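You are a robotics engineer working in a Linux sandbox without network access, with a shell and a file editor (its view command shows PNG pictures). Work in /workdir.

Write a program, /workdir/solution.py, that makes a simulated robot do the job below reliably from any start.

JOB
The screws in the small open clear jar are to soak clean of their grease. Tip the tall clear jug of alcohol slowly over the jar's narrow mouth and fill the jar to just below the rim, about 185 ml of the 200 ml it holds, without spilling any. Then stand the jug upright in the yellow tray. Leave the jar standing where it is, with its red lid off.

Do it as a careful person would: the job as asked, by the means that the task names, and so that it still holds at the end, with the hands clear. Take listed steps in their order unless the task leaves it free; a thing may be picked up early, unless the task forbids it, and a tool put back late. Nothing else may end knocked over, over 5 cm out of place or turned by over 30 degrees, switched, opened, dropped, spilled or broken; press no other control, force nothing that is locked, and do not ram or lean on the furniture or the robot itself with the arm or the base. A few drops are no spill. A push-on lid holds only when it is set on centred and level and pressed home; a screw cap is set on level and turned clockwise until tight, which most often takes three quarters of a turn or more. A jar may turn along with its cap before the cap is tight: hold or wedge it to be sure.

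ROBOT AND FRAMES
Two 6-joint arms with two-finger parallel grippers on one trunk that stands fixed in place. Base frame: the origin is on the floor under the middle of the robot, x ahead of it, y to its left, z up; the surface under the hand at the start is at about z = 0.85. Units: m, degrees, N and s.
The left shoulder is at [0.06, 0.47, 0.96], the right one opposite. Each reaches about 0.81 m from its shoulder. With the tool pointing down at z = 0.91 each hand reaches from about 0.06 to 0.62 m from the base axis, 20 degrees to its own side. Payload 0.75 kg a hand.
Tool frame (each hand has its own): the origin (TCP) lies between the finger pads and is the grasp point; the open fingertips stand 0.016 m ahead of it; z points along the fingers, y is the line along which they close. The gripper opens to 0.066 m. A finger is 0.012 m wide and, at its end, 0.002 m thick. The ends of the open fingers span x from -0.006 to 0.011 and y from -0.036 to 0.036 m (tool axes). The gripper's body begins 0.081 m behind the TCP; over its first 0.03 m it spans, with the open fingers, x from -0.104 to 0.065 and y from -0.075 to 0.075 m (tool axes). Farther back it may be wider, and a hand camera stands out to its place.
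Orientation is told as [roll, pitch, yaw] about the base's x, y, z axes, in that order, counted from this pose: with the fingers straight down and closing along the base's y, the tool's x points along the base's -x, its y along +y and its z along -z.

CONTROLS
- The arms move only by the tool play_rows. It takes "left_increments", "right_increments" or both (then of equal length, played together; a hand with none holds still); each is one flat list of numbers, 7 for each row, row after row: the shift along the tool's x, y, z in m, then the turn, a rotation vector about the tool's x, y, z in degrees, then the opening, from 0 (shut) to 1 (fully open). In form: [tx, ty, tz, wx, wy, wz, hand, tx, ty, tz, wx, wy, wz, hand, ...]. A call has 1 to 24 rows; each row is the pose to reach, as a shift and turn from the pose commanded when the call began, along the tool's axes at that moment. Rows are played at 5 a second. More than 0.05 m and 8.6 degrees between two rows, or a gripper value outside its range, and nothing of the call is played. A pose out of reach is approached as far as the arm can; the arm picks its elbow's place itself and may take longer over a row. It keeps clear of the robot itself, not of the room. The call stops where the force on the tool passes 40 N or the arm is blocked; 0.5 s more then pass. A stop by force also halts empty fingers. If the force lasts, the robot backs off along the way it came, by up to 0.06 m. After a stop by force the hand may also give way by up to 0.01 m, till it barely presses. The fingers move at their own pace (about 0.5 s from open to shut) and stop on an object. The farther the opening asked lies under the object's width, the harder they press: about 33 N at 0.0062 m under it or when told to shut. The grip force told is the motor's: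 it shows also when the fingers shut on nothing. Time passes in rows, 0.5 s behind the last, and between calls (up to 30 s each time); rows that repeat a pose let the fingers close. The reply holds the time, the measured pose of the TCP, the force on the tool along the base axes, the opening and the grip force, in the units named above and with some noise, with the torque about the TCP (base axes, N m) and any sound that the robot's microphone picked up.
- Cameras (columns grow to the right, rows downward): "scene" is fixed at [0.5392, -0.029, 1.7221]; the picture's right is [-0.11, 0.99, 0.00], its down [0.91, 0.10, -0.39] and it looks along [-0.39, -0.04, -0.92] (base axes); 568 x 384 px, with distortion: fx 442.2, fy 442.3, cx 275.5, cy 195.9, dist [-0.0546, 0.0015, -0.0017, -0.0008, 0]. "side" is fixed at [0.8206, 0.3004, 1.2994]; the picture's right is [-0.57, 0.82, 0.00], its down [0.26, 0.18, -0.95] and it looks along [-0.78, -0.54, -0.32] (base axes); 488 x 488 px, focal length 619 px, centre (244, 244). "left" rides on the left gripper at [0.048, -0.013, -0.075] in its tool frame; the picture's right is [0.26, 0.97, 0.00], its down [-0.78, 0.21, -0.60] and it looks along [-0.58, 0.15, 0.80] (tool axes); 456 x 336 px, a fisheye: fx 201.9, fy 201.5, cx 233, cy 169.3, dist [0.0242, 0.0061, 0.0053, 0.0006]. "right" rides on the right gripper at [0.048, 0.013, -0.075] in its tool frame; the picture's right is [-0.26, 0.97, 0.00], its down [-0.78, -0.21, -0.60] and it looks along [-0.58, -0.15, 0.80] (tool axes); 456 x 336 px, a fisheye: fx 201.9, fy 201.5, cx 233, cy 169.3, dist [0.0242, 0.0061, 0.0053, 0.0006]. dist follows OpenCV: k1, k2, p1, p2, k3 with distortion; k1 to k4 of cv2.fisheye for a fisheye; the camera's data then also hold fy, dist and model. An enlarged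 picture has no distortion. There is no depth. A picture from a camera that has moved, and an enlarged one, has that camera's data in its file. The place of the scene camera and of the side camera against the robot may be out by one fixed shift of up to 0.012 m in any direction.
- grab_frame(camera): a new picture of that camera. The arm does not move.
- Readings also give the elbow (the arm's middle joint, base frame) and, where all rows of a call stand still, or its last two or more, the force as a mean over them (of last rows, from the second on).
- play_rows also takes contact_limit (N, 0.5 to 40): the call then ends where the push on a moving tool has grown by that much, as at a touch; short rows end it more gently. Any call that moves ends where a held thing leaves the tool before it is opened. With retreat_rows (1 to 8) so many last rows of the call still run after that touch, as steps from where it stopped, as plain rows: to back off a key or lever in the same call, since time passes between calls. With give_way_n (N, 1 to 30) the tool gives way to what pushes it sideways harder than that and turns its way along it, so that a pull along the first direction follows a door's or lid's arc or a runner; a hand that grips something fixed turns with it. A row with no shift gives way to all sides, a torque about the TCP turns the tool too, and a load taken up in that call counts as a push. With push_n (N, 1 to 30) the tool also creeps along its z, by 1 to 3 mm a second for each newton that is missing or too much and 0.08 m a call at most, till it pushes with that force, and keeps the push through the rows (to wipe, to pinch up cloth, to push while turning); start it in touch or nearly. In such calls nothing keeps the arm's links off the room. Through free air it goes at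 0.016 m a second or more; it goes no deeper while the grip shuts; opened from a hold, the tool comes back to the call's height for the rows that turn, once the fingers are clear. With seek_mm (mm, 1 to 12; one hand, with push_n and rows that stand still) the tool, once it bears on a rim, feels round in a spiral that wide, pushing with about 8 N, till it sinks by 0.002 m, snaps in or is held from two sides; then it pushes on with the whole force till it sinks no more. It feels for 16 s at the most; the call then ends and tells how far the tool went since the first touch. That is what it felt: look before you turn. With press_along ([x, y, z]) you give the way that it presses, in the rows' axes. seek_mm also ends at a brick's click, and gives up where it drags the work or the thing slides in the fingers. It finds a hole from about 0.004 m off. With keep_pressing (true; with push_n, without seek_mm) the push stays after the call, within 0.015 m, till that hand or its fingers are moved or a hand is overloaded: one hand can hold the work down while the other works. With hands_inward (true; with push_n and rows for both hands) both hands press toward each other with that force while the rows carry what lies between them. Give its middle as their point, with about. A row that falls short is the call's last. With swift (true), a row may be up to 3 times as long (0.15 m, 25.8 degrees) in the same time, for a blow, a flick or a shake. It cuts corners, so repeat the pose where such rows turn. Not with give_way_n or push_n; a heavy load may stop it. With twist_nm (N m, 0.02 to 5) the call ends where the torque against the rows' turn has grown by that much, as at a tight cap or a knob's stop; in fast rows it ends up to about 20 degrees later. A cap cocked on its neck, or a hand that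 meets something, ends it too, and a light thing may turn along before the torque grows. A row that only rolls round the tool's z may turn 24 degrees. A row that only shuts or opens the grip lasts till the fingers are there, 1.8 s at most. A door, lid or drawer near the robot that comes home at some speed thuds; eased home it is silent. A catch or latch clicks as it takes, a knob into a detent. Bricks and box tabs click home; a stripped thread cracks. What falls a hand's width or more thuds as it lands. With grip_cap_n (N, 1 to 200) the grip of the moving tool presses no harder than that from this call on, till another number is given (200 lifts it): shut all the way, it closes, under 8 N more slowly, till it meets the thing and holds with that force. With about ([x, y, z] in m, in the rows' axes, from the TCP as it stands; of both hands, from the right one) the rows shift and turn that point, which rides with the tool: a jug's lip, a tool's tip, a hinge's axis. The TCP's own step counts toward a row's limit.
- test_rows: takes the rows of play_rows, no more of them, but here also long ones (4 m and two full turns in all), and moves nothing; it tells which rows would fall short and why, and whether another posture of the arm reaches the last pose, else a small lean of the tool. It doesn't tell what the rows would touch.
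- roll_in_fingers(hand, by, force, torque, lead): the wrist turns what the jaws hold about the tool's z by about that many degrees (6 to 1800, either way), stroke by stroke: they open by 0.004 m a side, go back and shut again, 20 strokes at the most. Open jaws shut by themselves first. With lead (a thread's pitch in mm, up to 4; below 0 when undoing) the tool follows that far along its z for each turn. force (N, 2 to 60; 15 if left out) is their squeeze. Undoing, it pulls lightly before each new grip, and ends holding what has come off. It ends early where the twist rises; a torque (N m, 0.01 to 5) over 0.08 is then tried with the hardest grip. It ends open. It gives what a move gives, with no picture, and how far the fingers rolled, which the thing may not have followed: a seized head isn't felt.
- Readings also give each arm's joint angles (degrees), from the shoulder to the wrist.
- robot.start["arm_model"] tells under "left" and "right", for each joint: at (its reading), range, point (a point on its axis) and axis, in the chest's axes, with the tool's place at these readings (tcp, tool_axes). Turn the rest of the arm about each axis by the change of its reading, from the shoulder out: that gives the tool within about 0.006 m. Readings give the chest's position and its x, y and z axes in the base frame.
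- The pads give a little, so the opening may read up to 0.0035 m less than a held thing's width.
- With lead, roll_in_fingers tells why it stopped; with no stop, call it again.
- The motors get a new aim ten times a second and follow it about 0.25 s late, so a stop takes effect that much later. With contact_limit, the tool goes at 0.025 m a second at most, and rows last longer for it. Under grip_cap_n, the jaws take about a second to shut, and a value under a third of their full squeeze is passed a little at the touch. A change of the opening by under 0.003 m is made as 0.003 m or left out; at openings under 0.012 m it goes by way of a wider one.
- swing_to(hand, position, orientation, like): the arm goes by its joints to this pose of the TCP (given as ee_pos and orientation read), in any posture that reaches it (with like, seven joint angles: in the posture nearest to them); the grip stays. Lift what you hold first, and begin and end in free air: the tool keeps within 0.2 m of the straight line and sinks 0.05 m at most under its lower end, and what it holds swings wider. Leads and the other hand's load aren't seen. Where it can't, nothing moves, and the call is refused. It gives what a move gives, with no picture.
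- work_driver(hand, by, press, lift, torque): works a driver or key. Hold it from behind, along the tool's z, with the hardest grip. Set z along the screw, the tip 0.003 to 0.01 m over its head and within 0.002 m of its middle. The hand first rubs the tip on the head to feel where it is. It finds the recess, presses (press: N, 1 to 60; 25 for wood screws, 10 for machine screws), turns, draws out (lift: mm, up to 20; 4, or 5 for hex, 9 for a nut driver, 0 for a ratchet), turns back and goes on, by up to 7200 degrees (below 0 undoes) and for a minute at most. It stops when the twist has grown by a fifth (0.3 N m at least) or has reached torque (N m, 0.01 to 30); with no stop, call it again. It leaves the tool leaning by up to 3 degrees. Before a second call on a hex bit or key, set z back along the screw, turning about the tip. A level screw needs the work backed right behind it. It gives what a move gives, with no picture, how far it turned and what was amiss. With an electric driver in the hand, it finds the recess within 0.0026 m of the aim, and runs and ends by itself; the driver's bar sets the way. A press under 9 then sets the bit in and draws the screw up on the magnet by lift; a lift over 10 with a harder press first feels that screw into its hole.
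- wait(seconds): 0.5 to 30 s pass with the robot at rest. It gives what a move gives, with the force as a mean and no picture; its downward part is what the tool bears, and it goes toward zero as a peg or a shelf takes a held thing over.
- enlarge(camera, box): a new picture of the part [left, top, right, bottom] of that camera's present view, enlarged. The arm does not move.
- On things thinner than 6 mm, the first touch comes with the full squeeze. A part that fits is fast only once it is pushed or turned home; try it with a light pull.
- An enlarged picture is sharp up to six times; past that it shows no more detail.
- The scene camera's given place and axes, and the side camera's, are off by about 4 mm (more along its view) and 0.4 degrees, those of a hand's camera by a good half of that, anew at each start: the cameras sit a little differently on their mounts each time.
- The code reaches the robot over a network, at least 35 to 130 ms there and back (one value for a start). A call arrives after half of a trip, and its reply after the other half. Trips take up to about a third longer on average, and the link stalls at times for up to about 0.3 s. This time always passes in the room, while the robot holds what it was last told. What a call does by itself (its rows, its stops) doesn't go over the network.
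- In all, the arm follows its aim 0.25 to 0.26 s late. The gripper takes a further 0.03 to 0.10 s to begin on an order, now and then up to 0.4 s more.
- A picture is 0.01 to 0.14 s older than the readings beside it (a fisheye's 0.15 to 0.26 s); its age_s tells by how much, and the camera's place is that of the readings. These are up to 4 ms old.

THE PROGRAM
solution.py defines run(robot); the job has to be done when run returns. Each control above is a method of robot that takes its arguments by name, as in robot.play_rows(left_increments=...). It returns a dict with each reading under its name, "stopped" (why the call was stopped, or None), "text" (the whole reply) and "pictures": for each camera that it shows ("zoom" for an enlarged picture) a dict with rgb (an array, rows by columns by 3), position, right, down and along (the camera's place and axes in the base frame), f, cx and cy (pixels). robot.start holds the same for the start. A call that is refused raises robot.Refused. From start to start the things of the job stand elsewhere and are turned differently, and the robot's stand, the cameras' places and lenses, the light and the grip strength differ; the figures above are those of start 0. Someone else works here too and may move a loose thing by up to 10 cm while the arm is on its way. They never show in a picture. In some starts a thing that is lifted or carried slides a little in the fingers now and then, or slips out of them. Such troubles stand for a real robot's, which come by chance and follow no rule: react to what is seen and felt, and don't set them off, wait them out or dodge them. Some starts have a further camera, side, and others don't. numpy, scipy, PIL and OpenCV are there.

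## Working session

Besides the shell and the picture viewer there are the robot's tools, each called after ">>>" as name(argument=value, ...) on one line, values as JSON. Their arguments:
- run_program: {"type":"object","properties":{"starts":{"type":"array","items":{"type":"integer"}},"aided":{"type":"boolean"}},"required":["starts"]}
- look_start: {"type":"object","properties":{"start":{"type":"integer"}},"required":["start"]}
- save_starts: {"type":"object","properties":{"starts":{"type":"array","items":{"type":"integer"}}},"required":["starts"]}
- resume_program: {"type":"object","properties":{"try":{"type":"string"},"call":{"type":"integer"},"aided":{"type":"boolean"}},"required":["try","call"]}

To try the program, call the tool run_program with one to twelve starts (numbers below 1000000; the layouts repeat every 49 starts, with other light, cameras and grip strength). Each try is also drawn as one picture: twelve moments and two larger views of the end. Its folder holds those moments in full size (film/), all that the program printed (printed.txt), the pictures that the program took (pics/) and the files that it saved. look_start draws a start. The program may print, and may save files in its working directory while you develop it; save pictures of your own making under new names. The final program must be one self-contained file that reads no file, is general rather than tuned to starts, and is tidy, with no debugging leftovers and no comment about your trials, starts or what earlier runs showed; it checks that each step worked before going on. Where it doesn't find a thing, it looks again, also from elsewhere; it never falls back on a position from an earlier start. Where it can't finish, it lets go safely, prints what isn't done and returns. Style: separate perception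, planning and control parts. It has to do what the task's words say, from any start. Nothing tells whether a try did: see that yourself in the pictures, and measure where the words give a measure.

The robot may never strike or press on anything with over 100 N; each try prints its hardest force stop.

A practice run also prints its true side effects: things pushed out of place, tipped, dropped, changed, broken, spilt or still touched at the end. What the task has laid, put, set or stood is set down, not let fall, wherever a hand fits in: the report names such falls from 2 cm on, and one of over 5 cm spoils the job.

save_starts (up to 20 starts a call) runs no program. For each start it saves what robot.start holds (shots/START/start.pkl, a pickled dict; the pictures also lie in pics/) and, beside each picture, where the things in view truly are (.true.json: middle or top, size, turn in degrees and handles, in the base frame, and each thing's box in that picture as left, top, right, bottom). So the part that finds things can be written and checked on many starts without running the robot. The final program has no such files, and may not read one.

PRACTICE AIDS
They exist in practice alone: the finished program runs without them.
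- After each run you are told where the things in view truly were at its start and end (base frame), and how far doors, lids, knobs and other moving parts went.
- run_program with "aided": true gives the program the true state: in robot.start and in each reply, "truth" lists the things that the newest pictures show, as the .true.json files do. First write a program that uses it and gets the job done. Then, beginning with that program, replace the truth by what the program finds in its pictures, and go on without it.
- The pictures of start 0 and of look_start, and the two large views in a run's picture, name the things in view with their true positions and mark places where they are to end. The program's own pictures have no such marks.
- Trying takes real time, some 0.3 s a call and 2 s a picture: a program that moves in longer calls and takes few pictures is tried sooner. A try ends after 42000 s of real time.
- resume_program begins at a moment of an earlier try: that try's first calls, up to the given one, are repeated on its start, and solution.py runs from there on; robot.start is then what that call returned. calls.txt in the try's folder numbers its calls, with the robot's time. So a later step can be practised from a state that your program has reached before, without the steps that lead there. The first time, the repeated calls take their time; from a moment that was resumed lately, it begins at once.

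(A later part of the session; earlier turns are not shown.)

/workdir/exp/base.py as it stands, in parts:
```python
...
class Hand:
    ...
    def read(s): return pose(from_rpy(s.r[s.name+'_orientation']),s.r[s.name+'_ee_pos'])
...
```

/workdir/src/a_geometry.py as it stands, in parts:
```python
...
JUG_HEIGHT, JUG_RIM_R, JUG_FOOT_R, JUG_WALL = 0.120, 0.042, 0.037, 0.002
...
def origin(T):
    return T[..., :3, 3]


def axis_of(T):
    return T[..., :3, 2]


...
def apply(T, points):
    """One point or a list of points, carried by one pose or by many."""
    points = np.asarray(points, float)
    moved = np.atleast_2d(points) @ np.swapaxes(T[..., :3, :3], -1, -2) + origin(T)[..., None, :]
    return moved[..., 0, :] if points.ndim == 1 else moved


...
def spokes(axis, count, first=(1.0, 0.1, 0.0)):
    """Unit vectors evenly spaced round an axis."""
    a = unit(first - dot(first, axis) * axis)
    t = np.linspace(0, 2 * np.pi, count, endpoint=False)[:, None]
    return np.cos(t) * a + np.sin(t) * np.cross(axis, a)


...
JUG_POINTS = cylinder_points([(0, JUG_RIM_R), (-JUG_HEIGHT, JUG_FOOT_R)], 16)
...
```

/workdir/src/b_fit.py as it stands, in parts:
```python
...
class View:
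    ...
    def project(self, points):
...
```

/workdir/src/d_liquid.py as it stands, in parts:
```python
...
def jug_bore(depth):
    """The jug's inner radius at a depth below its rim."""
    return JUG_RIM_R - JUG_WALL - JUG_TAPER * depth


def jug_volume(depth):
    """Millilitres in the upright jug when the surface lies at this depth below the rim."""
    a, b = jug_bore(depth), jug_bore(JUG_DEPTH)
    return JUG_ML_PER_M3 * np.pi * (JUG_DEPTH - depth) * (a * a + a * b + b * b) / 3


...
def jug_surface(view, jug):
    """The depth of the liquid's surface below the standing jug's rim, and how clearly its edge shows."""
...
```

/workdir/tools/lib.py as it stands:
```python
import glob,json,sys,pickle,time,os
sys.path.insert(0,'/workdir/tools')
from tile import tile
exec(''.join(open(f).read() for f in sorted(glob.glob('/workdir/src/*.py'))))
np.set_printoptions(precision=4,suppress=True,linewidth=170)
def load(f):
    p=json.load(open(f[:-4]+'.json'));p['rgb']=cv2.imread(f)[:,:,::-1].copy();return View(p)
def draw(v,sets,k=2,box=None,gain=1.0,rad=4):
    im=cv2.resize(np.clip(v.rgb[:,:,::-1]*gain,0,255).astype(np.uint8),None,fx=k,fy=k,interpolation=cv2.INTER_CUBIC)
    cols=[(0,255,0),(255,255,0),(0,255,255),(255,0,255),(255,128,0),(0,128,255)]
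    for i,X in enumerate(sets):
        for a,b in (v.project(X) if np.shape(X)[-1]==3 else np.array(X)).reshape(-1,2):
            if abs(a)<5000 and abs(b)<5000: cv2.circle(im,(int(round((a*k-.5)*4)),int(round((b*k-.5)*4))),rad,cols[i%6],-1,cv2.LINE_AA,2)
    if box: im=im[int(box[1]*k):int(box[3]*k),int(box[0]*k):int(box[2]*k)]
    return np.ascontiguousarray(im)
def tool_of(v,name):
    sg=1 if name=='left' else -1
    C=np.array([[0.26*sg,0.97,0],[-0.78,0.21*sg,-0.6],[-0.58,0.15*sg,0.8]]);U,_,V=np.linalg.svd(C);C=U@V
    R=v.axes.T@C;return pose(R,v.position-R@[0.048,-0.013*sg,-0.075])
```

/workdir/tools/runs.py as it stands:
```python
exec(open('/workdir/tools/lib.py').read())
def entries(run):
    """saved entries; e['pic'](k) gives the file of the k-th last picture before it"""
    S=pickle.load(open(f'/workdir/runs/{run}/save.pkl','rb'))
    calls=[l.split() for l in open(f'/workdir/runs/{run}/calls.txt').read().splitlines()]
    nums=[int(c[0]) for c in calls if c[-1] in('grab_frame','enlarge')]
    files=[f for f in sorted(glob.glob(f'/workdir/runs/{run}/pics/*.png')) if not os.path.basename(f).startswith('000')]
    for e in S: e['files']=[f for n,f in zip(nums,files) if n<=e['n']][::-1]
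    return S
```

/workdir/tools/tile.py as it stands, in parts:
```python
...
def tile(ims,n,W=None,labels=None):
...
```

```bash
cd /workdir; for r in runs/011_start{0,1,20,21,25,4,2} runs/012_start{0,1,20,21,25,4,2,14,27,38,7}; do echo "$r: $(grep 'jug_surface\|plan_leg' $r/log.txt | awk '$3=="plan_leg"{printf "| %s%s: ",substr($4,1,1),$6} $3=="jug_surface"{printf "%s(%s) ",$6,$8}') => $(grep -m1 jar_content $r/log.txt | awk '{print $7}')"; done | sort -t_ -k2,2 -s; python - <<'P'
import json,glob
for t in json.load(open('/workdir/shots/25/pics/000_scene.true.json'))['things']:
    if 'jug' in t['name'] or 'jar' in t['name']: print(t)
P
```

```text
runs/012_start0: | r10: 286(0.35) 286(0.38)  => 140
runs/011_start0: | r20: 291(0.48) 294(0.43)  => 119
runs/012_start14: | r20: 235(0.36) 235(0.20) | l20: 237(0.32) 242(0.23) | l0: 239(0.11) 230(0.49)  => 132
runs/011_start1: | r0: 246(0.21) 230(0.55) | l30: 239(0.32) 239(0.24)  => 126
runs/012_start1: | r10: 235(0.38) 228(0.45)  => 146
runs/012_start20: | r0: 249(0.24) 237(0.64)  => 110
runs/011_start20: | r20: 242(0.22) 249(0.30)  => 86
runs/012_start21: | r10: 258(0.44) 249(0.68)  => 138
runs/011_start21: | r30: 251(0.30) 249(0.34)  => 123
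runs/012_start25: | r10: 270(0.34) 263(0.34)  => 154
runs/011_start25: | r30: 275(0.47) 275(0.47)  => 92
runs/012_start27: | r10: 298(0.26) 298(0.30)  => 119
runs/012_start2: | r0: 279(0.41) 270(0.57)  => 120
runs/011_start2: | r30: 284(0.36) 277(0.56)  => 
runs/012_start38: | r38: 308(0.72) 313(0.67) | r38: 310(0.65) 313(0.64) | l30: 310(0.56) 313(0.58) | l0: 318(0.32) 323(0.14)  => 131
runs/011_start4: | r0: 272(0.41) 267(0.49)  => 126
runs/012_start4: | r0: 272(0.49) 265(0.47) | r0: 282(0.35) 265(0.49) | r0: 284(0.40) 263(0.43)  => 126
runs/012_start7: | l30: 318(0.59) 320(0.59) | l0: 318(0.33) 327(0.21) | l0: 318(0.31) 330(0.23)  => 119
{'name': 'alcohol jug', 'centre': [0.442, -0.126, 0.91], 'size': [0.084, 0.082, 0.12], 'yaw': 124.0, 'tilt': 0, 'foot_top_z': [0.85, 0.97], 'box': [178, 269, 233, 325]}
{'name': 'screw jar', 'centre': [0.436, 0.044, 0.891], 'size': [0.066, 0.066, 0.083], 'yaw': -151.0, 'tilt': 0, 'foot_top_z': [0.85, 0.933], 'box': [283, 309, 322, 349]}
```

```bash
cd /workdir; cat > my/y1.py <<'P'
exec(open('tools/runs.py').read())
ims=[];labs=[]
for run in sys.argv[1:]:
    E=entries(run);e=[x for x in E if x['kind']=='portion'][0]
    fs=e['files'][:3]
    for f in (fs[2],fs[1]):
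        im=cv2.imread(f)
        if 'zoom' not in f: im=im[:300,78:378]
        else: im=im[::-1,::-1]
        ims.append(np.ascontiguousarray(im));labs.append(run[4:])
cv2.imwrite('my/a.png',tile(ims,4,420,labs))
P
python my/y1.py 012_start{25,1,20,38,14,7}
```

```text
(no output)
```

View /workdir/my/a.png

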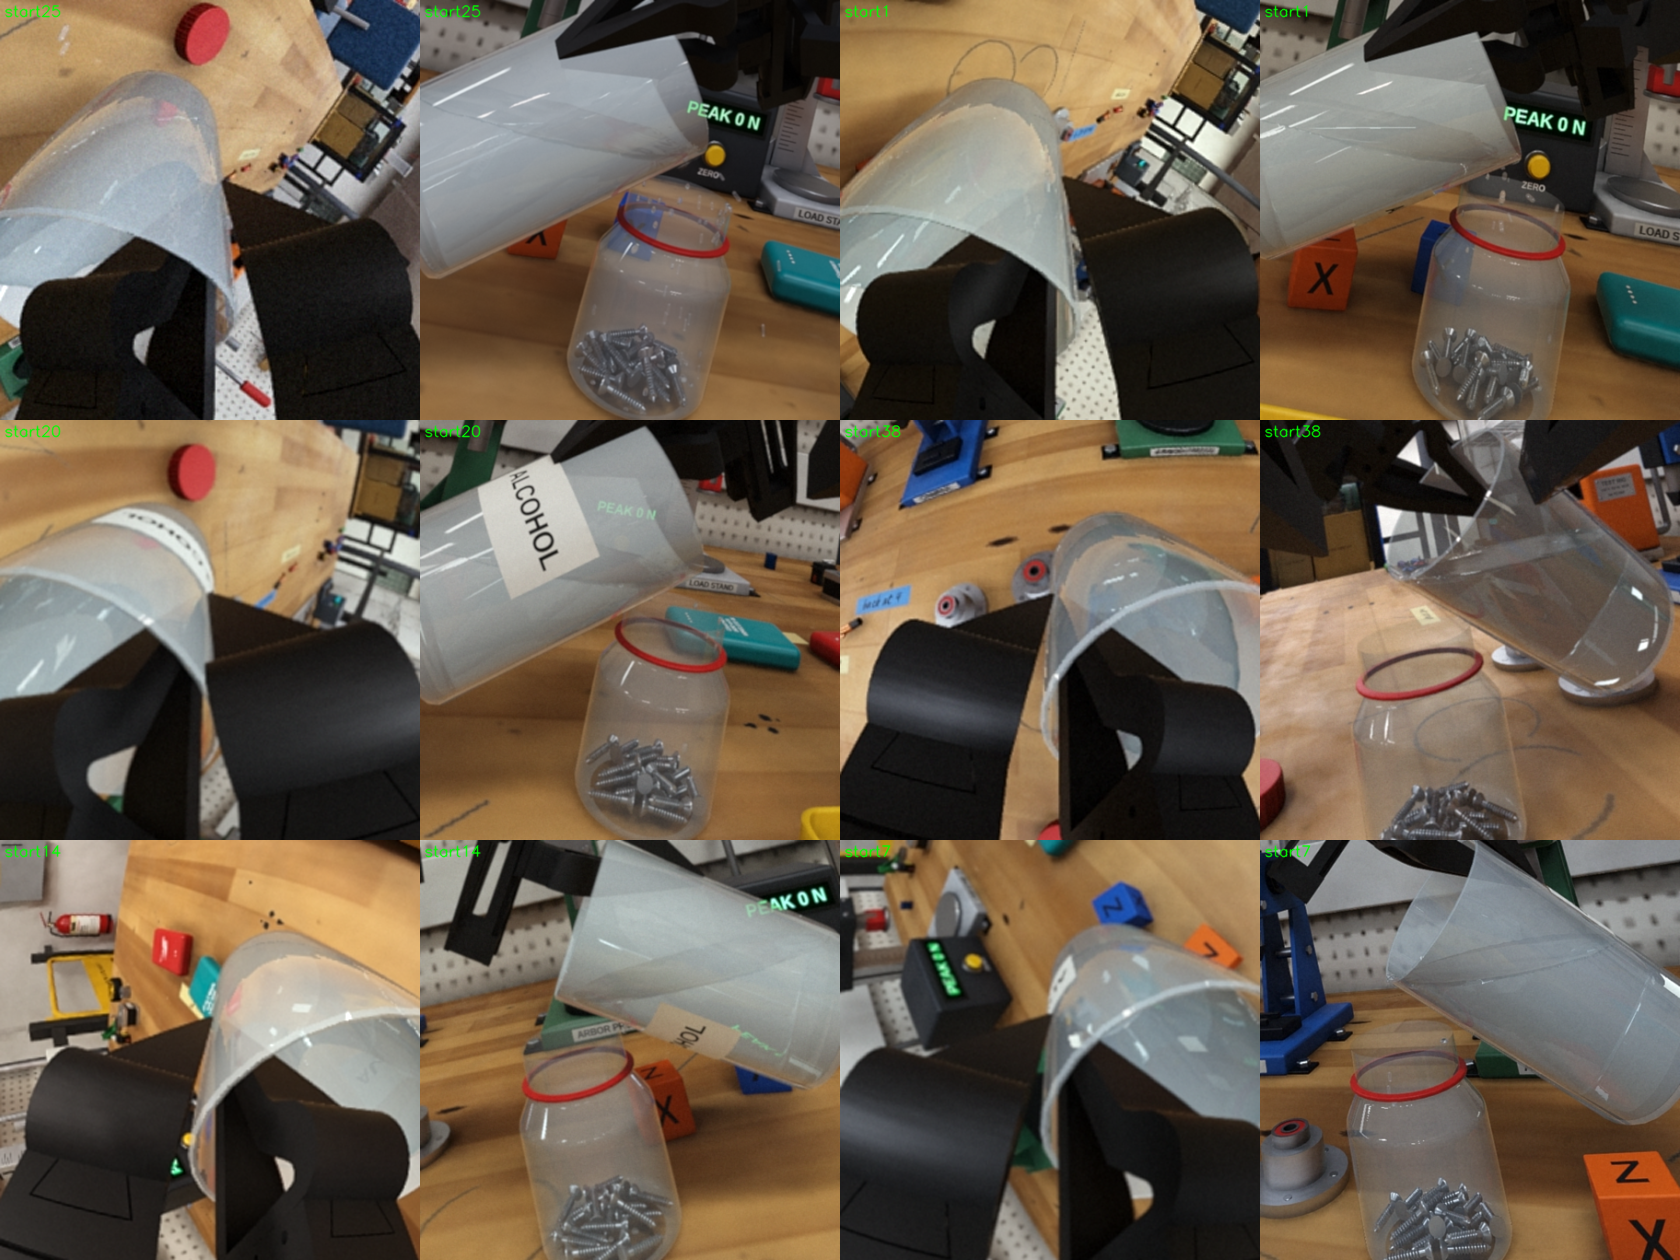

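```bash
cd /workdir; cat > my/y2.py <<'P'
exec(open('tools/runs.py').read())
ims=[];labs=[]
for run in sys.argv[1:]:
    E=entries(run);seen=set()
    k=0
    for e in E:
        if e['kind']=='fit_jug' and e['files'] and e['files'][0] not in seen and e['q']>0.45:
            v=load(e['files'][0])
            if not v.fisheye and 'zoom' not in e['files'][0]: continue
            seen.add(e['files'][0]);k+=1
            if k>4: break
            d,sc=jug_surface(v,e['fit']);J=e['fit']
            c=origin(J)-d*axis_of(J);P=c+jug_bore(d)*spokes(axis_of(J),24)
            pts=v.project(apply(J,JUG_POINTS));lo=np.maximum(pts.min(0)-8,0);sz=(pts.max(0)+8-lo).max()
            K=max(1,int(500/sz));im=draw(v,[P,origin(J)+JUG_RIM_R*spokes(axis_of(J),24)],K,[lo[0],lo[1],lo[0]+sz,lo[1]+sz],1.0,5)
            ims.append(im);labs.append('%s %.0f (%.2f)'%(run[4:],jug_volume(d),sc))
cv2.imwrite('my/a.png',tile(ims,4,420,labs))
P
python my/y2.py 012_start{25,1,0,20}
```

```text
Traceback (most recent call last):
  File "/workdir/my/y2.py", line 17, in <module>
    cv2.imwrite('my/a.png',tile(ims,4,420,labs))
                           ~~~~^^^^^^^^^^^^^^^^
  File "/workdir/tools/tile.py", line 4, in tile
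    ims=[cv2.resize(i,(W,int(round(i.shape[0]*W/i.shape[1]))),interpolation=cv2.INTER_CUBIC if W>i.shape[1] else cv2.INTER_AREA) for i in ims]
         ~~~~~~~~~~^^^^^^^^^^^^^^^^^^^^^^^^^^^^^^^^^^^^^^^^^^^^^^^^^^^^^^^^^^^^^^^^^^^^^^^^^^^^^^^^^^^^^^^^^^^^^^^^^^^^^^^^^^^^^
cv2.error: OpenCV(4.12.0) /io/opencv/modules/imgproc/src/resize.cpp:4208: error: (-215:Assertion failed) !ssize.empty() in function 'resize'
```

View /workdir/my/a.png

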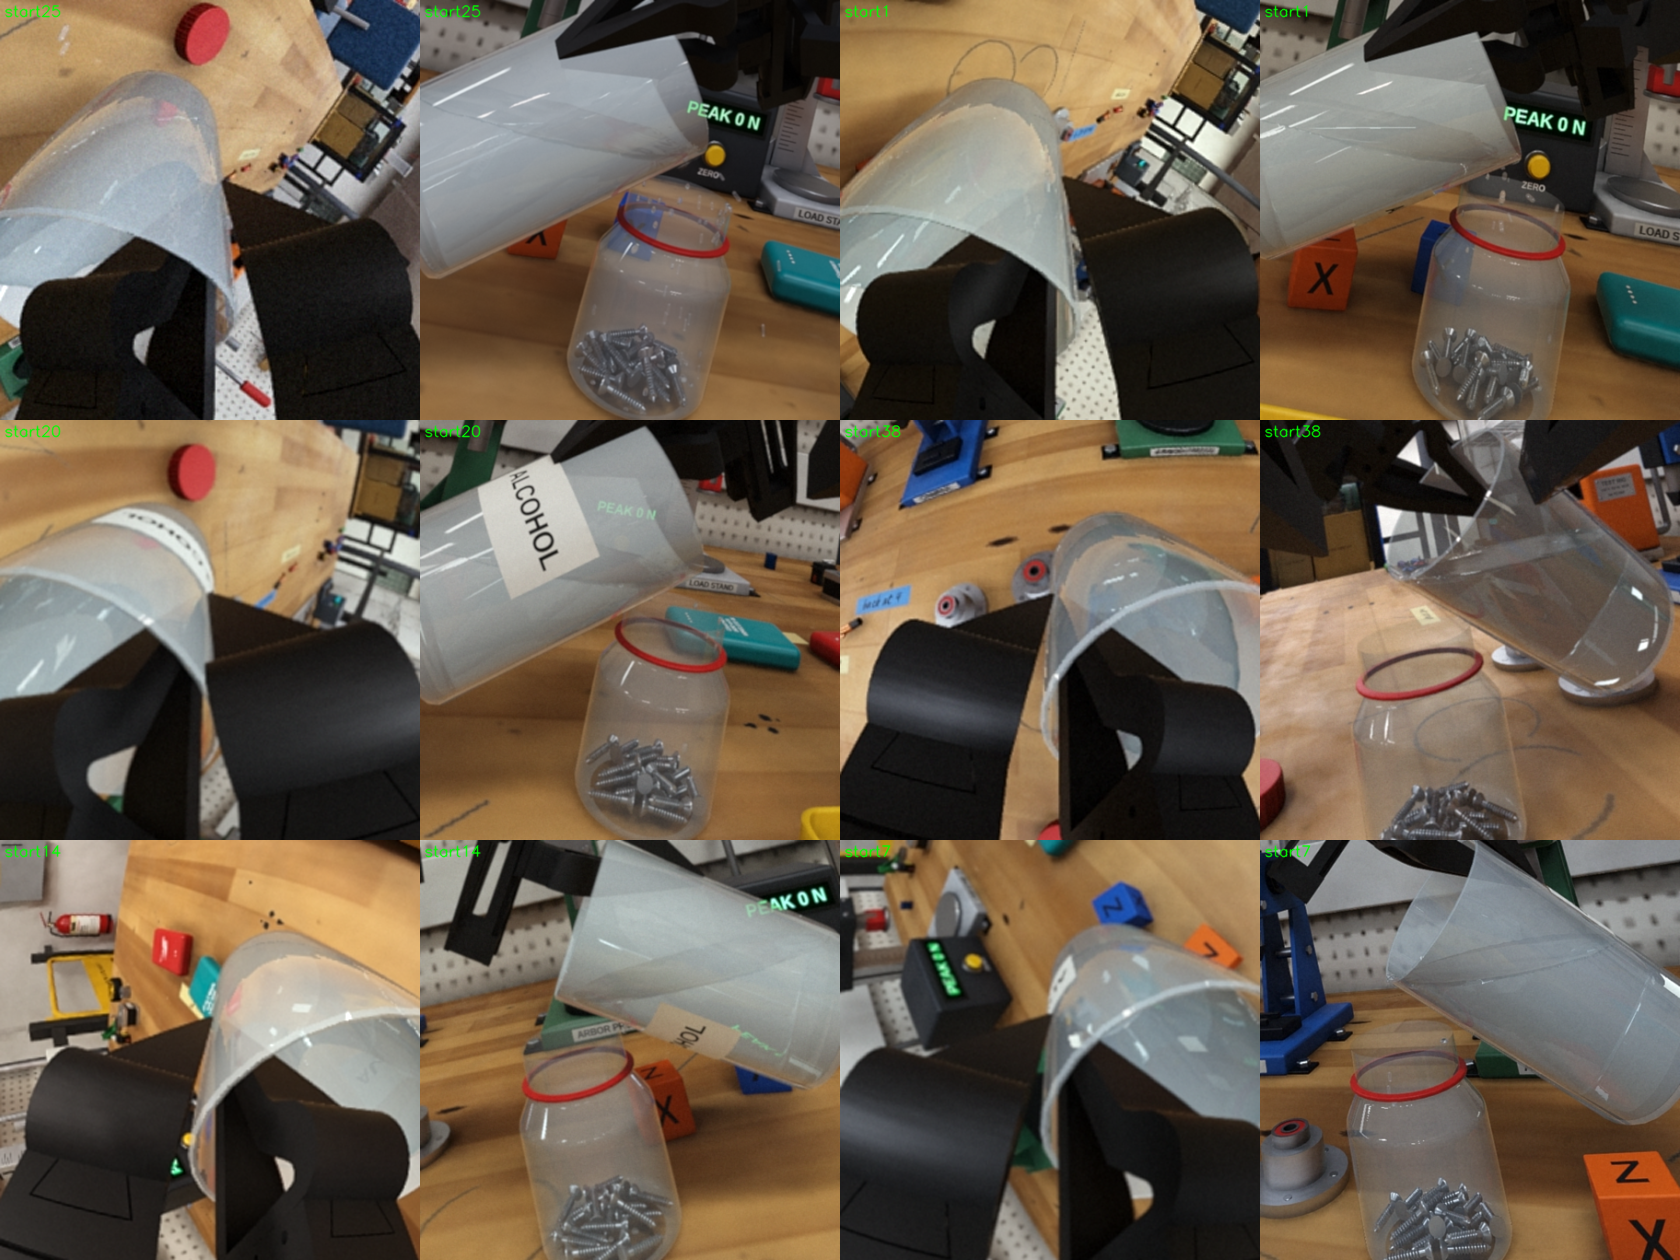

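```bash
cd /workdir; ls; ls src old tools exp my | head -150; wc -l src/*; cat tools/build.sh
```

```text
exp
my
old
pics
runs
shots
solution.py
src
start0
tools
exp:
base.py
dev.py
dev2.py
dev3.py
e1.py
e2.py
e3.py
e4.py
sweep1.py

my:
a.png
lags.pkl
levels.pkl
lv.py
lv2.py
lv3.py
m1.png
m2.png
o1.txt
o2.txt
t1.py
t10.py
t11.py
t12.py
t13.py
t14.py
t2.py
t3.py
t4.py
t5.py
t6.py
t7.py
t8.py
t9.py
u1.py
u2.py
u3.py
u4.py
u5.py
v1.py
v2.py
v3.py
v4.py
v5.py
w1.py
w2.py
w3.py
w4.py
w5.py
w6.py
w7.py
wet.py
wet2.py
wet3.py
x1.py
x2.py
x3.py
x4.py
x5.py
x6.py
x7.py
y1.py
y2.py

old:
src1
src_010
src_011

src:
a_geometry.py
b_fit.py
c_bench.py
d_liquid.py
e_kinematics.py
f_plan.py
g_arm.py
h_survey.py
i_carry.py
j_pour.py
k_job.py

tools:
build.sh
ed.py
lib.py
list.py
mont.py
pic.py
runs.py
tile.py
zooms.py
  140 src/a_geometry.py
  253 src/b_fit.py
  115 src/c_bench.py
   92 src/d_liquid.py
   98 src/e_kinematics.py
  392 src/f_plan.py
  123 src/g_arm.py
   65 src/h_survey.py
  188 src/i_carry.py
  215 src/j_pour.py
   86 src/k_job.py
 1767 total
#!/bin/bash
# usage: build.sh [extra files]
cd /workdir; python - "$@" <<'P'
import sys,glob
parts=[open(f).read().strip('\n') for f in sorted(glob.glob('src/*.py'))+sys.argv[1:]]
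open('solution.py','w').write('\n\n\n'.join(parts)+'\n')
compile(open('solution.py').read(),'solution.py','exec')
P
```

```bash
cd /workdir; cp -r src old/src_012; cat src/a_* src/b_* src/c_*
```

```text
"""Fill the screw jar with alcohol from the jug, then stand the jug in the yellow tray.

The jug is too wide for the gripper, so one hand pinches its wall at the rim and pours over the opposite side,
while the other hand's camera watches the lip and the level in the jar. Lengths are in metres, angles in degrees
unless noted, and poses are 4 x 4 matrices in the base frame.
"""
import time

import cv2
import numpy as np
from scipy.spatial.transform import Rotation

# ================================================================ the things

TABLE_Z = 0.85
JUG_HEIGHT, JUG_RIM_R, JUG_FOOT_R, JUG_WALL = 0.120, 0.042, 0.037, 0.002
JUG_TAPER = (JUG_RIM_R - JUG_FOOT_R) / JUG_HEIGHT
JAR_HEIGHT, JAR_BODY_R, JAR_NECK_R = 0.0825, 0.033, 0.025
RING_HEIGHT, RING_R = 0.067, 0.0265
RING_TO_MOUTH = JAR_HEIGHT - RING_HEIGHT
TRAY_HALF, TRAY_HEIGHT, TRAY_FLOOR = np.array([0.10, 0.07]), 0.030, 0.003

# ================================================================ geometry

UP = np.array([0.0, 0.0, 1.0])


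def norm(v):
    return np.linalg.norm(v, axis=-1)


def dot(a, b):
    return (a * b).sum(-1)


def unit(v):
    v = np.asarray(v, float)
    return v / (norm(v)[..., None] + 1e-12)


def heading(degrees):
    a = np.radians(degrees)
    return np.stack([np.cos(a), np.sin(a), np.zeros_like(a)], -1)


def azimuth(v):
    return np.degrees(np.arctan2(v[..., 1], v[..., 0]))


def wrapped(degrees):
    return (degrees + 180) % 360 - 180


def angle_between(a, b):
    return np.degrees(np.arccos(np.clip(dot(unit(a), unit(b)), -1, 1)))


def turn(axis, degrees):
    vectors = unit(axis) * np.radians(degrees)[..., None]
    return Rotation.from_rotvec(vectors.reshape(-1, 3)).as_matrix().reshape(vectors.shape + (3,))


def turn_onto(a, b):
    """The least rotation that takes direction a to direction b."""
    return turn(np.cross(a, b), angle_between(a, b))


def pose(R, p):
    p = np.asarray(p, float)
    T = np.zeros(np.broadcast_shapes(R.shape[:-2], p.shape[:-1]) + (4, 4))
    T[..., :3, :3], T[..., :3, 3], T[..., 3, 3] = R, p, 1
    return T


def standing(centre, axis=UP):
    return pose(turn_onto(UP, axis), centre)


def origin(T):
    return T[..., :3, 3]


def axis_of(T):
    return T[..., :3, 2]


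def shifted(T, d):
    return pose(T[..., :3, :3], origin(T) + d)


def inverse(T):
    return np.linalg.inv(T)


def apply(T, points):
    """One point or a list of points, carried by one pose or by many."""
    points = np.asarray(points, float)
    moved = np.atleast_2d(points) @ np.swapaxes(T[..., :3, :3], -1, -2) + origin(T)[..., None, :]
    return moved[..., 0, :] if points.ndim == 1 else moved


def blend(A, B, s):
    """Poses at the fractions s of the straight way from A to B."""
    s = np.asarray(s)[:, None]
    w = Rotation.from_matrix(A[:3, :3].T @ B[:3, :3]).as_rotvec()
    return pose(A[:3, :3] @ Rotation.from_rotvec(w * s).as_matrix(), (1 - s) * origin(A) + s * origin(B))


def eased(count):
    """Fractions of a way that starts and ends gently, one a step."""
    return 0.5 - 0.5 * np.cos(np.pi * np.arange(1, count + 1) / count)


def separation(A, B):
    """Distance and angle between poses."""
    cosine = ((A[..., :3, :3] * B[..., :3, :3]).sum((-1, -2)) - 1) / 2
    return norm(origin(A) - origin(B)), np.degrees(np.arccos(np.clip(cosine, -1, 1)))


def spokes(axis, count, first=(1.0, 0.1, 0.0)):
    """Unit vectors evenly spaced round an axis."""
    a = unit(first - dot(first, axis) * axis)
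    t = np.linspace(0, 2 * np.pi, count, endpoint=False)[:, None]
    return np.cos(t) * a + np.sin(t) * np.cross(axis, a)


def mesh(*ranges):
    """All combinations of values from several ranges, one a row."""
    return np.stack(np.meshgrid(*ranges, indexing="ij"), -1).reshape(-1, len(ranges))


def cylinder_points(levels, count=12):
    """Points on circles round the z axis, given as (height, radius)."""
    return np.concatenate([z * UP + r * spokes(UP, count) for z, r in levels])


JUG_POINTS = cylinder_points([(0, JUG_RIM_R), (-JUG_HEIGHT, JUG_FOOT_R)], 16)
JAR_POINTS = cylinder_points([(RING_TO_MOUTH, JAR_NECK_R), (0, 0.028), (-0.017, JAR_BODY_R), (-0.04, JAR_BODY_R),
                              (-RING_HEIGHT, JAR_BODY_R)])


# ================================================================ perception: pictures and outline fits

class View:
    """One picture with its camera model."""

    def __init__(self, picture):
        self.rgb = np.asarray(picture["rgb"], np.float32)
        self.height, self.width = self.rgb.shape[:2]
        self.position = np.asarray(picture["position"], float)
        self.axes = unit(np.array([picture["right"], picture["down"], picture["along"]], float))
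        self.f = np.array([picture["f"], picture.get("fy") or picture["f"]], float)
        self.centre = np.array([picture["cx"], picture["cy"]], float)
        self.dist = picture.get("dist")
        self.fisheye = picture.get("model") == "fisheye"

    def project(self, points):
        c = (np.asarray(points, float) - self.position) @ self.axes.T
        xy, z = c[..., :2], c[..., 2:]
        if self.fisheye:
            r = norm(xy)[..., None] + 1e-12
            a = np.arctan2(r, z)
            k, a2 = self.dist, a * a
            xy = xy / r * a * (1 + a2 * (k[0] + a2 * (k[1] + a2 * (k[2] + a2 * k[3]))))
        else:
            xy = xy / np.maximum(z, 1e-4)
            if self.dist is not None:
                k1, k2, p1, p2, k3 = self.dist
                x, y = np.moveaxis(np.clip(xy, -1.5, 1.5), -1, 0)
                r2 = x * x + y * y
                g = 1 + r2 * (k1 + r2 * (k2 + r2 * k3))
                xy = np.stack([x * g + 2 * p1 * x * y + p2 * (r2 + 2 * x * x),
                               y * g + p1 * (r2 + 2 * y * y) + 2 * p2 * x * y], -1)
        return xy * self.f + self.centre

    def pose(self):
        return pose(Rotation.from_matrix(self.axes.T).as_matrix(), self.position)

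    def doubt(self):
        """How far off a thing's distance and lean (radians) may seem: more so from a hand than from a fixed place."""
        return (0.02, 0.08) if self.fisheye else (0.0, 0.005)

    def at_height(self, point, z):
        """Where the line of sight through a point meets a height."""
        return self.position + (point - self.position) * (z - self.position[2]) / (point[2] - self.position[2])

    def pixels_per_metre(self, point):
        return float(self.f[0] / norm(point - self.position))

    def inside(self, uv, margin=1.0):
        return ((uv > margin) & (uv < np.array([self.width, self.height]) - margin)).all(-1)

    def box_around(self, point, reach):
        """The square of pixels that covers this much to each side of a point, kept inside the picture."""
        half = int(np.clip(reach * self.pixels_per_metre(point), 16, self.height // 2 - 1))
        u, v = np.clip(self.project(point), half, np.array([self.width, self.height]) - half).astype(int)
        return [int(u - half), int(v - half), int(u + half), int(v + half)]

    def channels(self, blur):
        return np.moveaxis(cv2.GaussianBlur(self.rgb, (0, 0), blur), -1, 0)

    def redness(self):
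        r, g, b = self.channels(0.6)
        return np.clip((r - g - np.maximum(g - b, 0)) / (r + g + b + 30), 0, 1)

    def tints(self):
        """How yellow and how blue each pixel is, whatever its brightness."""
        r, g, b = self.channels(0.8) + 8
        return np.dstack([(2 * g - r - b) / (r + g + b), np.log(b / r)])

    def lit(self):
        """1 where the picture shows something other than the black robot or the lens's dark border."""
        brightest = cv2.GaussianBlur(self.rgb.max(-1), (0, 0), 1.0)
        return (brightest > 0.3 * np.percentile(brightest[::4, ::4], 85)).astype(np.float32)


def sample(image, uv):
    """Image values at continuous pixel positions of any shape; zero outside."""
    flat = np.clip(uv.reshape(-1, 2) - 0.5, -9, 9999).astype(np.float32)
    count, width = len(flat), 1024
    flat = np.concatenate([flat, np.zeros((-count % width, 2), np.float32)]).reshape(-1, width, 2)
    values = cv2.remap(image, flat, None, cv2.INTER_LINEAR)
    return values.reshape((-1,) + image.shape[2:])[:count].reshape(uv.shape[:-1] + image.shape[2:])


def trace(view, points, tangents):
    """Pixel positions and unit normals of a space curve."""
    uv = view.project(points)
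    t = unit(view.project(points + 1e-4 * tangents) - uv)
    return uv, np.stack([t[..., 1], -t[..., 0]], -1)


def fit_outline(view, guess, curves, evidence, widths, doubt):
    """Pulls a thing's outline onto the picture; returns its pose and the evidence at each point of the outline.

    curves(pose) gives points and tangents, evidence(uv, normals) a number from 0 to 1 for each place. widths are
    the capture ranges in pixels, coarse to fine; doubt is that about the guess's place, lean and spin (radians).
    """
    def beside(uv, normals, offsets):
        return evidence(uv[:, None] + normals[:, None] * offsets[:, None], normals[:, None])

    x, T = np.zeros(6), guess
    prior = 1 / np.repeat(doubt, [3, 2, 1]) ** 2
    for width in np.repeat(widths, 4):
        points, tangents = curves(T)
        uv, normals = trace(view, points, tangents)
        offsets = np.linspace(-2.5, 2.5, 21) * width
        pull = beside(uv, normals, offsets) ** 2 * np.exp(-0.5 * (offsets / width) ** 2)
        miss = (pull * offsets).sum(1) / (pull.sum(1) + 1e-9)
        weight = pull.max(1) / (0.5 * width + 0.5) ** 2
        slope = dot(view.project(points[:, None] + 1e-4 * np.eye(3)) - uv[:, None], normals[:, None]) / 1e-4
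        J = np.hstack([slope, np.cross(points - origin(T), slope)])
        x += np.linalg.solve(J.T * weight @ J + np.diag(prior), 1.3 * J.T @ (weight * miss) - prior * x)
        T = pose(cv2.Rodrigues(x[3:])[0] @ guess[:3, :3], origin(guess) + x[:3])
    return T, beside(*trace(view, *curves(T)), np.array([-0.7, 0, 0.7]) * widths[-1]).max(1)


def placed_scores(view, placed, tangents, evidence):
    """The mean evidence for each of many placings of one curve."""
    return np.concatenate([evidence(*trace(view, part, tangents)).mean(1)
                           for part in np.array_split(placed, 1 + len(placed) // 2000)])


def distinct_best(scores, places, count, apart):
    """Indices of the highest scores whose places lie apart."""
    scores, found = scores.ravel().copy(), []
    for _ in range(count):
        found.append(int(scores.argmax()))
        scores[norm(places - places[found[-1]]) <= apart] = -np.inf
    return found


def sight_grid(view, point, across, along, step):
    """Shifts of a point, finely spaced across the line of sight and coarsely along it."""
    sight = unit(point - view.position)
    s = np.arange(-int(across / step), int(across / step) + 1) * step
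    grid = mesh(s, s, np.arange(-int(along / step / 4), int(along / step / 4) + 1) * step * 4)
    return grid[norm(grid[:, :2]) <= across] @ np.array([*spokes(sight, 4, view.axes[0])[:2], sight])


# ================================================================ perception: the jar, by the red ring on its neck

def ring_curve(ring):
    s = spokes(axis_of(ring), 72)
    return origin(ring) + RING_R * s, np.cross(axis_of(ring), s)


def ring_evidence(view, scale, blur=0.0):
    """By how much a thin line is redder than both its sides."""
    red = cv2.GaussianBlur(view.redness(), (0, 0), max(blur, 0.1))
    half = max(0.0035 * scale, 2.0) + blur

    def evidence(uv, normals):
        sides = np.maximum(sample(red, uv + half * normals), sample(red, uv - half * normals))
        return np.tanh(np.maximum(sample(red, uv) - sides, 0) / 0.08)
    return evidence


def fit_ring(view, guess, across=0.0, along=0.0, lean=0.003):
    """The ring's pose near a guess, and the share of the ring that is seen."""
    if across:
        step = max(0.002, across / 22)
        scale = view.pixels_per_metre(origin(guess))
        points, tangents = ring_curve(guess)
        shifts = sight_grid(view, origin(guess), across, along, step)
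        scores = placed_scores(view, points[::2] + shifts[:, None], tangents[::2],
                               ring_evidence(view, scale, 0.4 * step * scale))
        guess = shifted(guess, shifts[scores.argmax()])
    scale = view.pixels_per_metre(origin(guess))
    widths = np.maximum(np.array([0.003, 0.002, 0.0015]) * scale, 1.0)
    ring, seen = fit_outline(view, guess, ring_curve, ring_evidence(view, scale), widths,
                             (max(along, 0.01), lean, lean))
    return ring, float((seen > 0.4).mean())


# ================================================================ perception: the jug, by its outline

def jug_curves(view, jug):
    """The jug's rim (both edges, or its silhouette from the side), its two sides and the near edge of its foot.

    Each curve runs so that its normal in the picture points away from the jug's wall.
    """
    eye, centre, axis = view.position, origin(jug), axis_of(jug)
    above = (eye - centre) @ axis
    out = unit(eye - centre - above * axis)
    side = np.cross(axis, out)
    graze = np.arccos(np.clip((JUG_RIM_R + above * JUG_TAPER) / ((eye - centre) @ out + 1e-9), -1, 0.98))
    if view.fisheye or above > 0.45 * norm(eye - centre):
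        s = spokes(axis, 48, out)
        points = [centre + JUG_RIM_R * s, centre + (JUG_RIM_R - JUG_WALL) * s]
        tangents = [np.cross(s, axis), np.cross(axis, s)]
    else:
        a = np.linspace(-1.1, 1.1, 32)[:, None]
        s = np.sin(a) * side - np.copysign(np.cos(a), above) * out
        points, tangents = [centre + JUG_RIM_R * s], [np.cross(s, axis) * np.copysign(1, above)]
    depth = np.linspace(0.04, 0.96, 18)[:, None] * JUG_HEIGHT
    for sign in (1, -1):
        n = np.cos(graze) * out + sign * np.sin(graze) * side
        points.append(centre - depth * axis + (JUG_RIM_R - depth * JUG_TAPER) * n)
        tangents.append(np.tile(-sign * (axis + JUG_TAPER * n), (len(depth), 1)))
    a = np.linspace(-0.85, 0.85, 16)[:, None] * graze
    n = np.cos(a) * out + np.sin(a) * side
    points.append(centre - (JUG_HEIGHT - 0.001) * axis + JUG_FOOT_R * n)
    tangents.append(np.cross(n, axis))
    return np.concatenate(points), np.concatenate(tangents)


def jug_evidence(view, blur=0.7):
    """Colour steps across a curve, where the side towards the jug's wall is not the black robot."""
    image = np.log(cv2.GaussianBlur(view.rgb, (0, 0), blur) + 20)
    tint = image - 0.6 * image.mean(-1, keepdims=True)
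    lit = view.lit()

    def step(uv, way):
        return norm(sample(tint, uv + blur * way) - sample(tint, uv - blur * way))

    def evidence(uv, normals):
        edge = np.maximum(step(uv, normals) - step(uv, normals[..., ::-1] * [1, -1]), 0)
        return edge / (edge + 0.04) * sample(lit, uv - 1.5 * normals) * view.inside(uv, 2)
    return evidence


def refine_jug(view, guesses, doubt=(0.006, 0.08, 0.08)):
    """The best of the fits from several guesses, and the share of the outline that it finds."""
    evidence = jug_evidence(view)
    widths = np.maximum(np.array([0.002, 0.001, 0.0005]) * view.pixels_per_metre(origin(guesses[0])), 0.8)
    fits = [fit_outline(view, guess, lambda T: jug_curves(view, T), evidence, widths, doubt)
            for guess in guesses]
    jug, seen = max(fits, key=lambda fit: fit[1].mean())
    return jug, float(seen.mean())


def fit_jug(view, guess, across=0.01, along=0.01, lean=0.1):
    """The jug's pose (origin in the middle of its rim) within some distance of a guess, and the fit's quality."""
    step = max(0.0015, across / 16)
    coarse = jug_evidence(view, max(0.7, 0.5 * step * view.pixels_per_metre(origin(guess))))
    points, tangents = jug_curves(view, guess)
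    shifts = sight_grid(view, origin(guess), across, along, step)
    scores = placed_scores(view, points[::2] + shifts[:, None], tangents[::2], coarse)
    return refine_jug(view, shifted(guess, shifts[distinct_best(scores, shifts, 4, 0.005)]),
                      (max(along, 0.01), lean, lean))


def search_held_jug(view, jug, pinch):
    """The held jug after it may have turned about the pinch or slid along its own axis."""
    angles = np.linspace(-9, 9, 7)
    moves = mesh(angles, angles, angles[::2], np.arange(0, 37, 4.0))
    turns = Rotation.from_rotvec(moves[:, :3] @ jug[:3, :3].T, degrees=True).as_matrix()
    changes = pose(turns, pinch - turns @ pinch - turns @ axis_of(jug) * moves[:, 3:] / 1000)
    points, tangents = jug_curves(view, jug)
    scores = placed_scores(view, apply(changes, points[::2]), tangents[::2], jug_evidence(view, 2.0))
    return refine_jug(view, [jug, *(changes[distinct_best(scores, moves, 5, 6.1)] @ jug)])


# ================================================================ perception: the bench as a whole

CELL = 0.0025
BENCH_X, BENCH_Y = np.arange(0.12, 0.72, CELL), np.arange(-0.62, 0.62, CELL)
BENCH_SHAPE = (len(BENCH_X), len(BENCH_Y))
BENCH_CELLS = mesh(BENCH_X, BENCH_Y, [0.0])


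def from_above(view, image, z):
    """An image laid out on the level plane at height z over the bench."""
    return sample(image, view.project(BENCH_CELLS + z * UP).reshape(BENCH_SHAPE + (2,)))


def disc(radius, hole=-1.0):
    s = np.arange(-round(radius / CELL), round(radius / CELL) + 1) * CELL
    r = np.hypot(*np.meshgrid(s, s))
    return ((r <= radius) & (r >= hole)).astype(np.float32)


def mean_under(image, kernel):
    return cv2.filter2D(image, -1, kernel / np.abs(kernel).sum(), borderType=cv2.BORDER_CONSTANT)


def best_cells(scores, z, count):
    return BENCH_CELLS[distinct_best(scores, BENCH_CELLS, count, 0.05)] + z * UP


def tints_against_wood(view):
    """The picture's tints, less those of the bench top, which is what most of the bench shows."""
    tints = view.tints()
    top = (from_above(view, view.lit(), TABLE_Z) > 0.99) & (BENCH_X[:, None] > 0.27)
    return tints - np.median(from_above(view, tints, TABLE_Z)[top], 0) if top.any() else tints


def jar_candidates(view):
    """Places where the picture shows something like a thin red ring at the jar's height."""
    z = TABLE_Z + RING_HEIGHT
    thin = cv2.morphologyEx(from_above(view, view.redness(), z), cv2.MORPH_TOPHAT, np.uint8(disc(0.006)))
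    return best_cells(mean_under(np.tanh(thin / 0.06), disc(RING_R + 0.002, RING_R - 0.002)), z, 3)


def jug_candidates(view):
    """Places of the jug's rim where the picture shows a light grey patch as wide as its liquid."""
    yellow, blue = np.moveaxis(tints_against_wood(view), -1, 0)
    brightness = view.rgb.mean(-1)
    light = np.clip(4 * brightness / np.percentile(brightness, 75) - 1.8, 0, 1)
    grey = np.exp(-((blue - 0.8) / 0.45) ** 2 - (yellow / 0.12) ** 2) * light
    return best_cells(mean_under(from_above(view, np.float32(grey), TABLE_Z + 0.045), disc(0.034)),
                      TABLE_Z + JUG_HEIGHT, 5)


def tray_curves(eye, tray):
    """The tray's four sides: at the rim, or at the foot where a side faces the eye. Normals point outwards."""
    points, tangents = [], []
    for out in heading(np.arange(0.0, 360, 90)):
        along = np.cross(out, UP)
        reach, length = np.abs(out[:2]) @ TRAY_HALF, np.abs(along[:2]) @ TRAY_HALF - 0.015
        facing = apply(inverse(tray), eye) @ out > reach + 0.02
        middle = (reach - 0.003) * out - TRAY_HEIGHT * UP if facing else reach * out
        points.append(middle + np.linspace(-length, length, 20)[:, None] * along)
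        tangents.append(np.tile(along, (20, 1)))
    return apply(tray, np.concatenate(points)), np.concatenate(tangents) @ tray[:3, :3].T


def yellowness(view):
    """1 where the picture is as yellow as the tray, -1 where it is not, 0 where the robot is in the way."""
    return np.float32(np.tanh((tints_against_wood(view)[..., 0] - 0.07) / 0.04)) * view.lit()


def find_tray(view):
    """The tray's pose (origin in the middle of its rim), and the share of its outline that is seen."""
    yellow, z = yellowness(view), TABLE_Z + TRAY_HEIGHT
    layout = np.ascontiguousarray(from_above(view, yellow, z - 0.005)[::2, ::2])
    cells = BENCH_CELLS.reshape(BENCH_SHAPE + (3,))[::2, ::2] + z * UP
    s = np.arange(-28, 29) * 2 * CELL
    lit, fits = view.lit(), []

    def evidence(uv, normals):
        inner, outer = uv - 1.5 * normals, uv + 1.5 * normals
        step = np.maximum(sample(yellow, inner), 0) - np.maximum(sample(yellow, outer), 0)
        return np.clip(step, 0, 1) * (0.3 + 0.7 * sample(lit, outer)) * view.inside(uv, 3)

    for yaw in np.arange(0.0, 180, 6):
        beyond = (np.abs(mesh(s, s, [0.0]) @ turn(UP, yaw))[:, :2] - TRAY_HALF).max(1).reshape(len(s), len(s))
        scores = mean_under(layout, np.float32(2.0 * (beyond < 0) - 1.0 * (beyond < 0.015)))
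        centre = cells.reshape(-1, 3)[scores.argmax()]
        widths = np.maximum(np.array([0.006, 0.003, 0.002]) * view.pixels_per_metre(centre), 1.0)
        fits.append(fit_outline(view, pose(turn(UP, yaw), centre), lambda T: tray_curves(view.position, T), evidence,
                                widths, (0.004, 0.01, 0.05)))
    tray, seen = max(fits, key=lambda fit: fit[1].mean())
    return tray, float((seen > 0.25).mean())


def newly_yellow(before, now):
    """The area of the bench that has turned yellow between two pictures of a fixed camera."""
    old, new = (np.uint8(from_above(view, yellowness(view), TABLE_Z + 0.02) > 0.5) for view in (before, now))
    return float((new > cv2.dilate(old, np.uint8(disc(0.008)))).sum() * CELL ** 2)


class Clutter:
    """How far each place on the bench lies from anything but bare bench top, the jug and the jar aside."""

    def __init__(self, view, jug, jar):
        yellow, blue = np.moveaxis(tints_against_wood(view), -1, 0)
        bare = np.float32((np.abs(yellow) < 0.075) & (np.abs(blue) < 0.5)) * view.lit()
        for outline in (apply(standing(jug), 1.1 * JUG_POINTS), apply(standing(jar), 1.1 * JAR_POINTS)):
            cv2.fillConvexPoly(bare, cv2.convexHull(np.int32(view.project(outline))), 1.0)
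        bare = cv2.medianBlur(np.uint8(from_above(view, bare, TABLE_Z + 0.01) > 0.5), 7)
        self.distance = cv2.distanceTransform(np.pad(bare, 1), cv2.DIST_L2, 5)[1:-1, 1:-1] * CELL

    def room(self, points):
        cells = (points[..., :2] - [BENCH_X[0], BENCH_Y[0]]) / CELL + 0.5
        return sample(self.distance, cells[..., ::-1])
```

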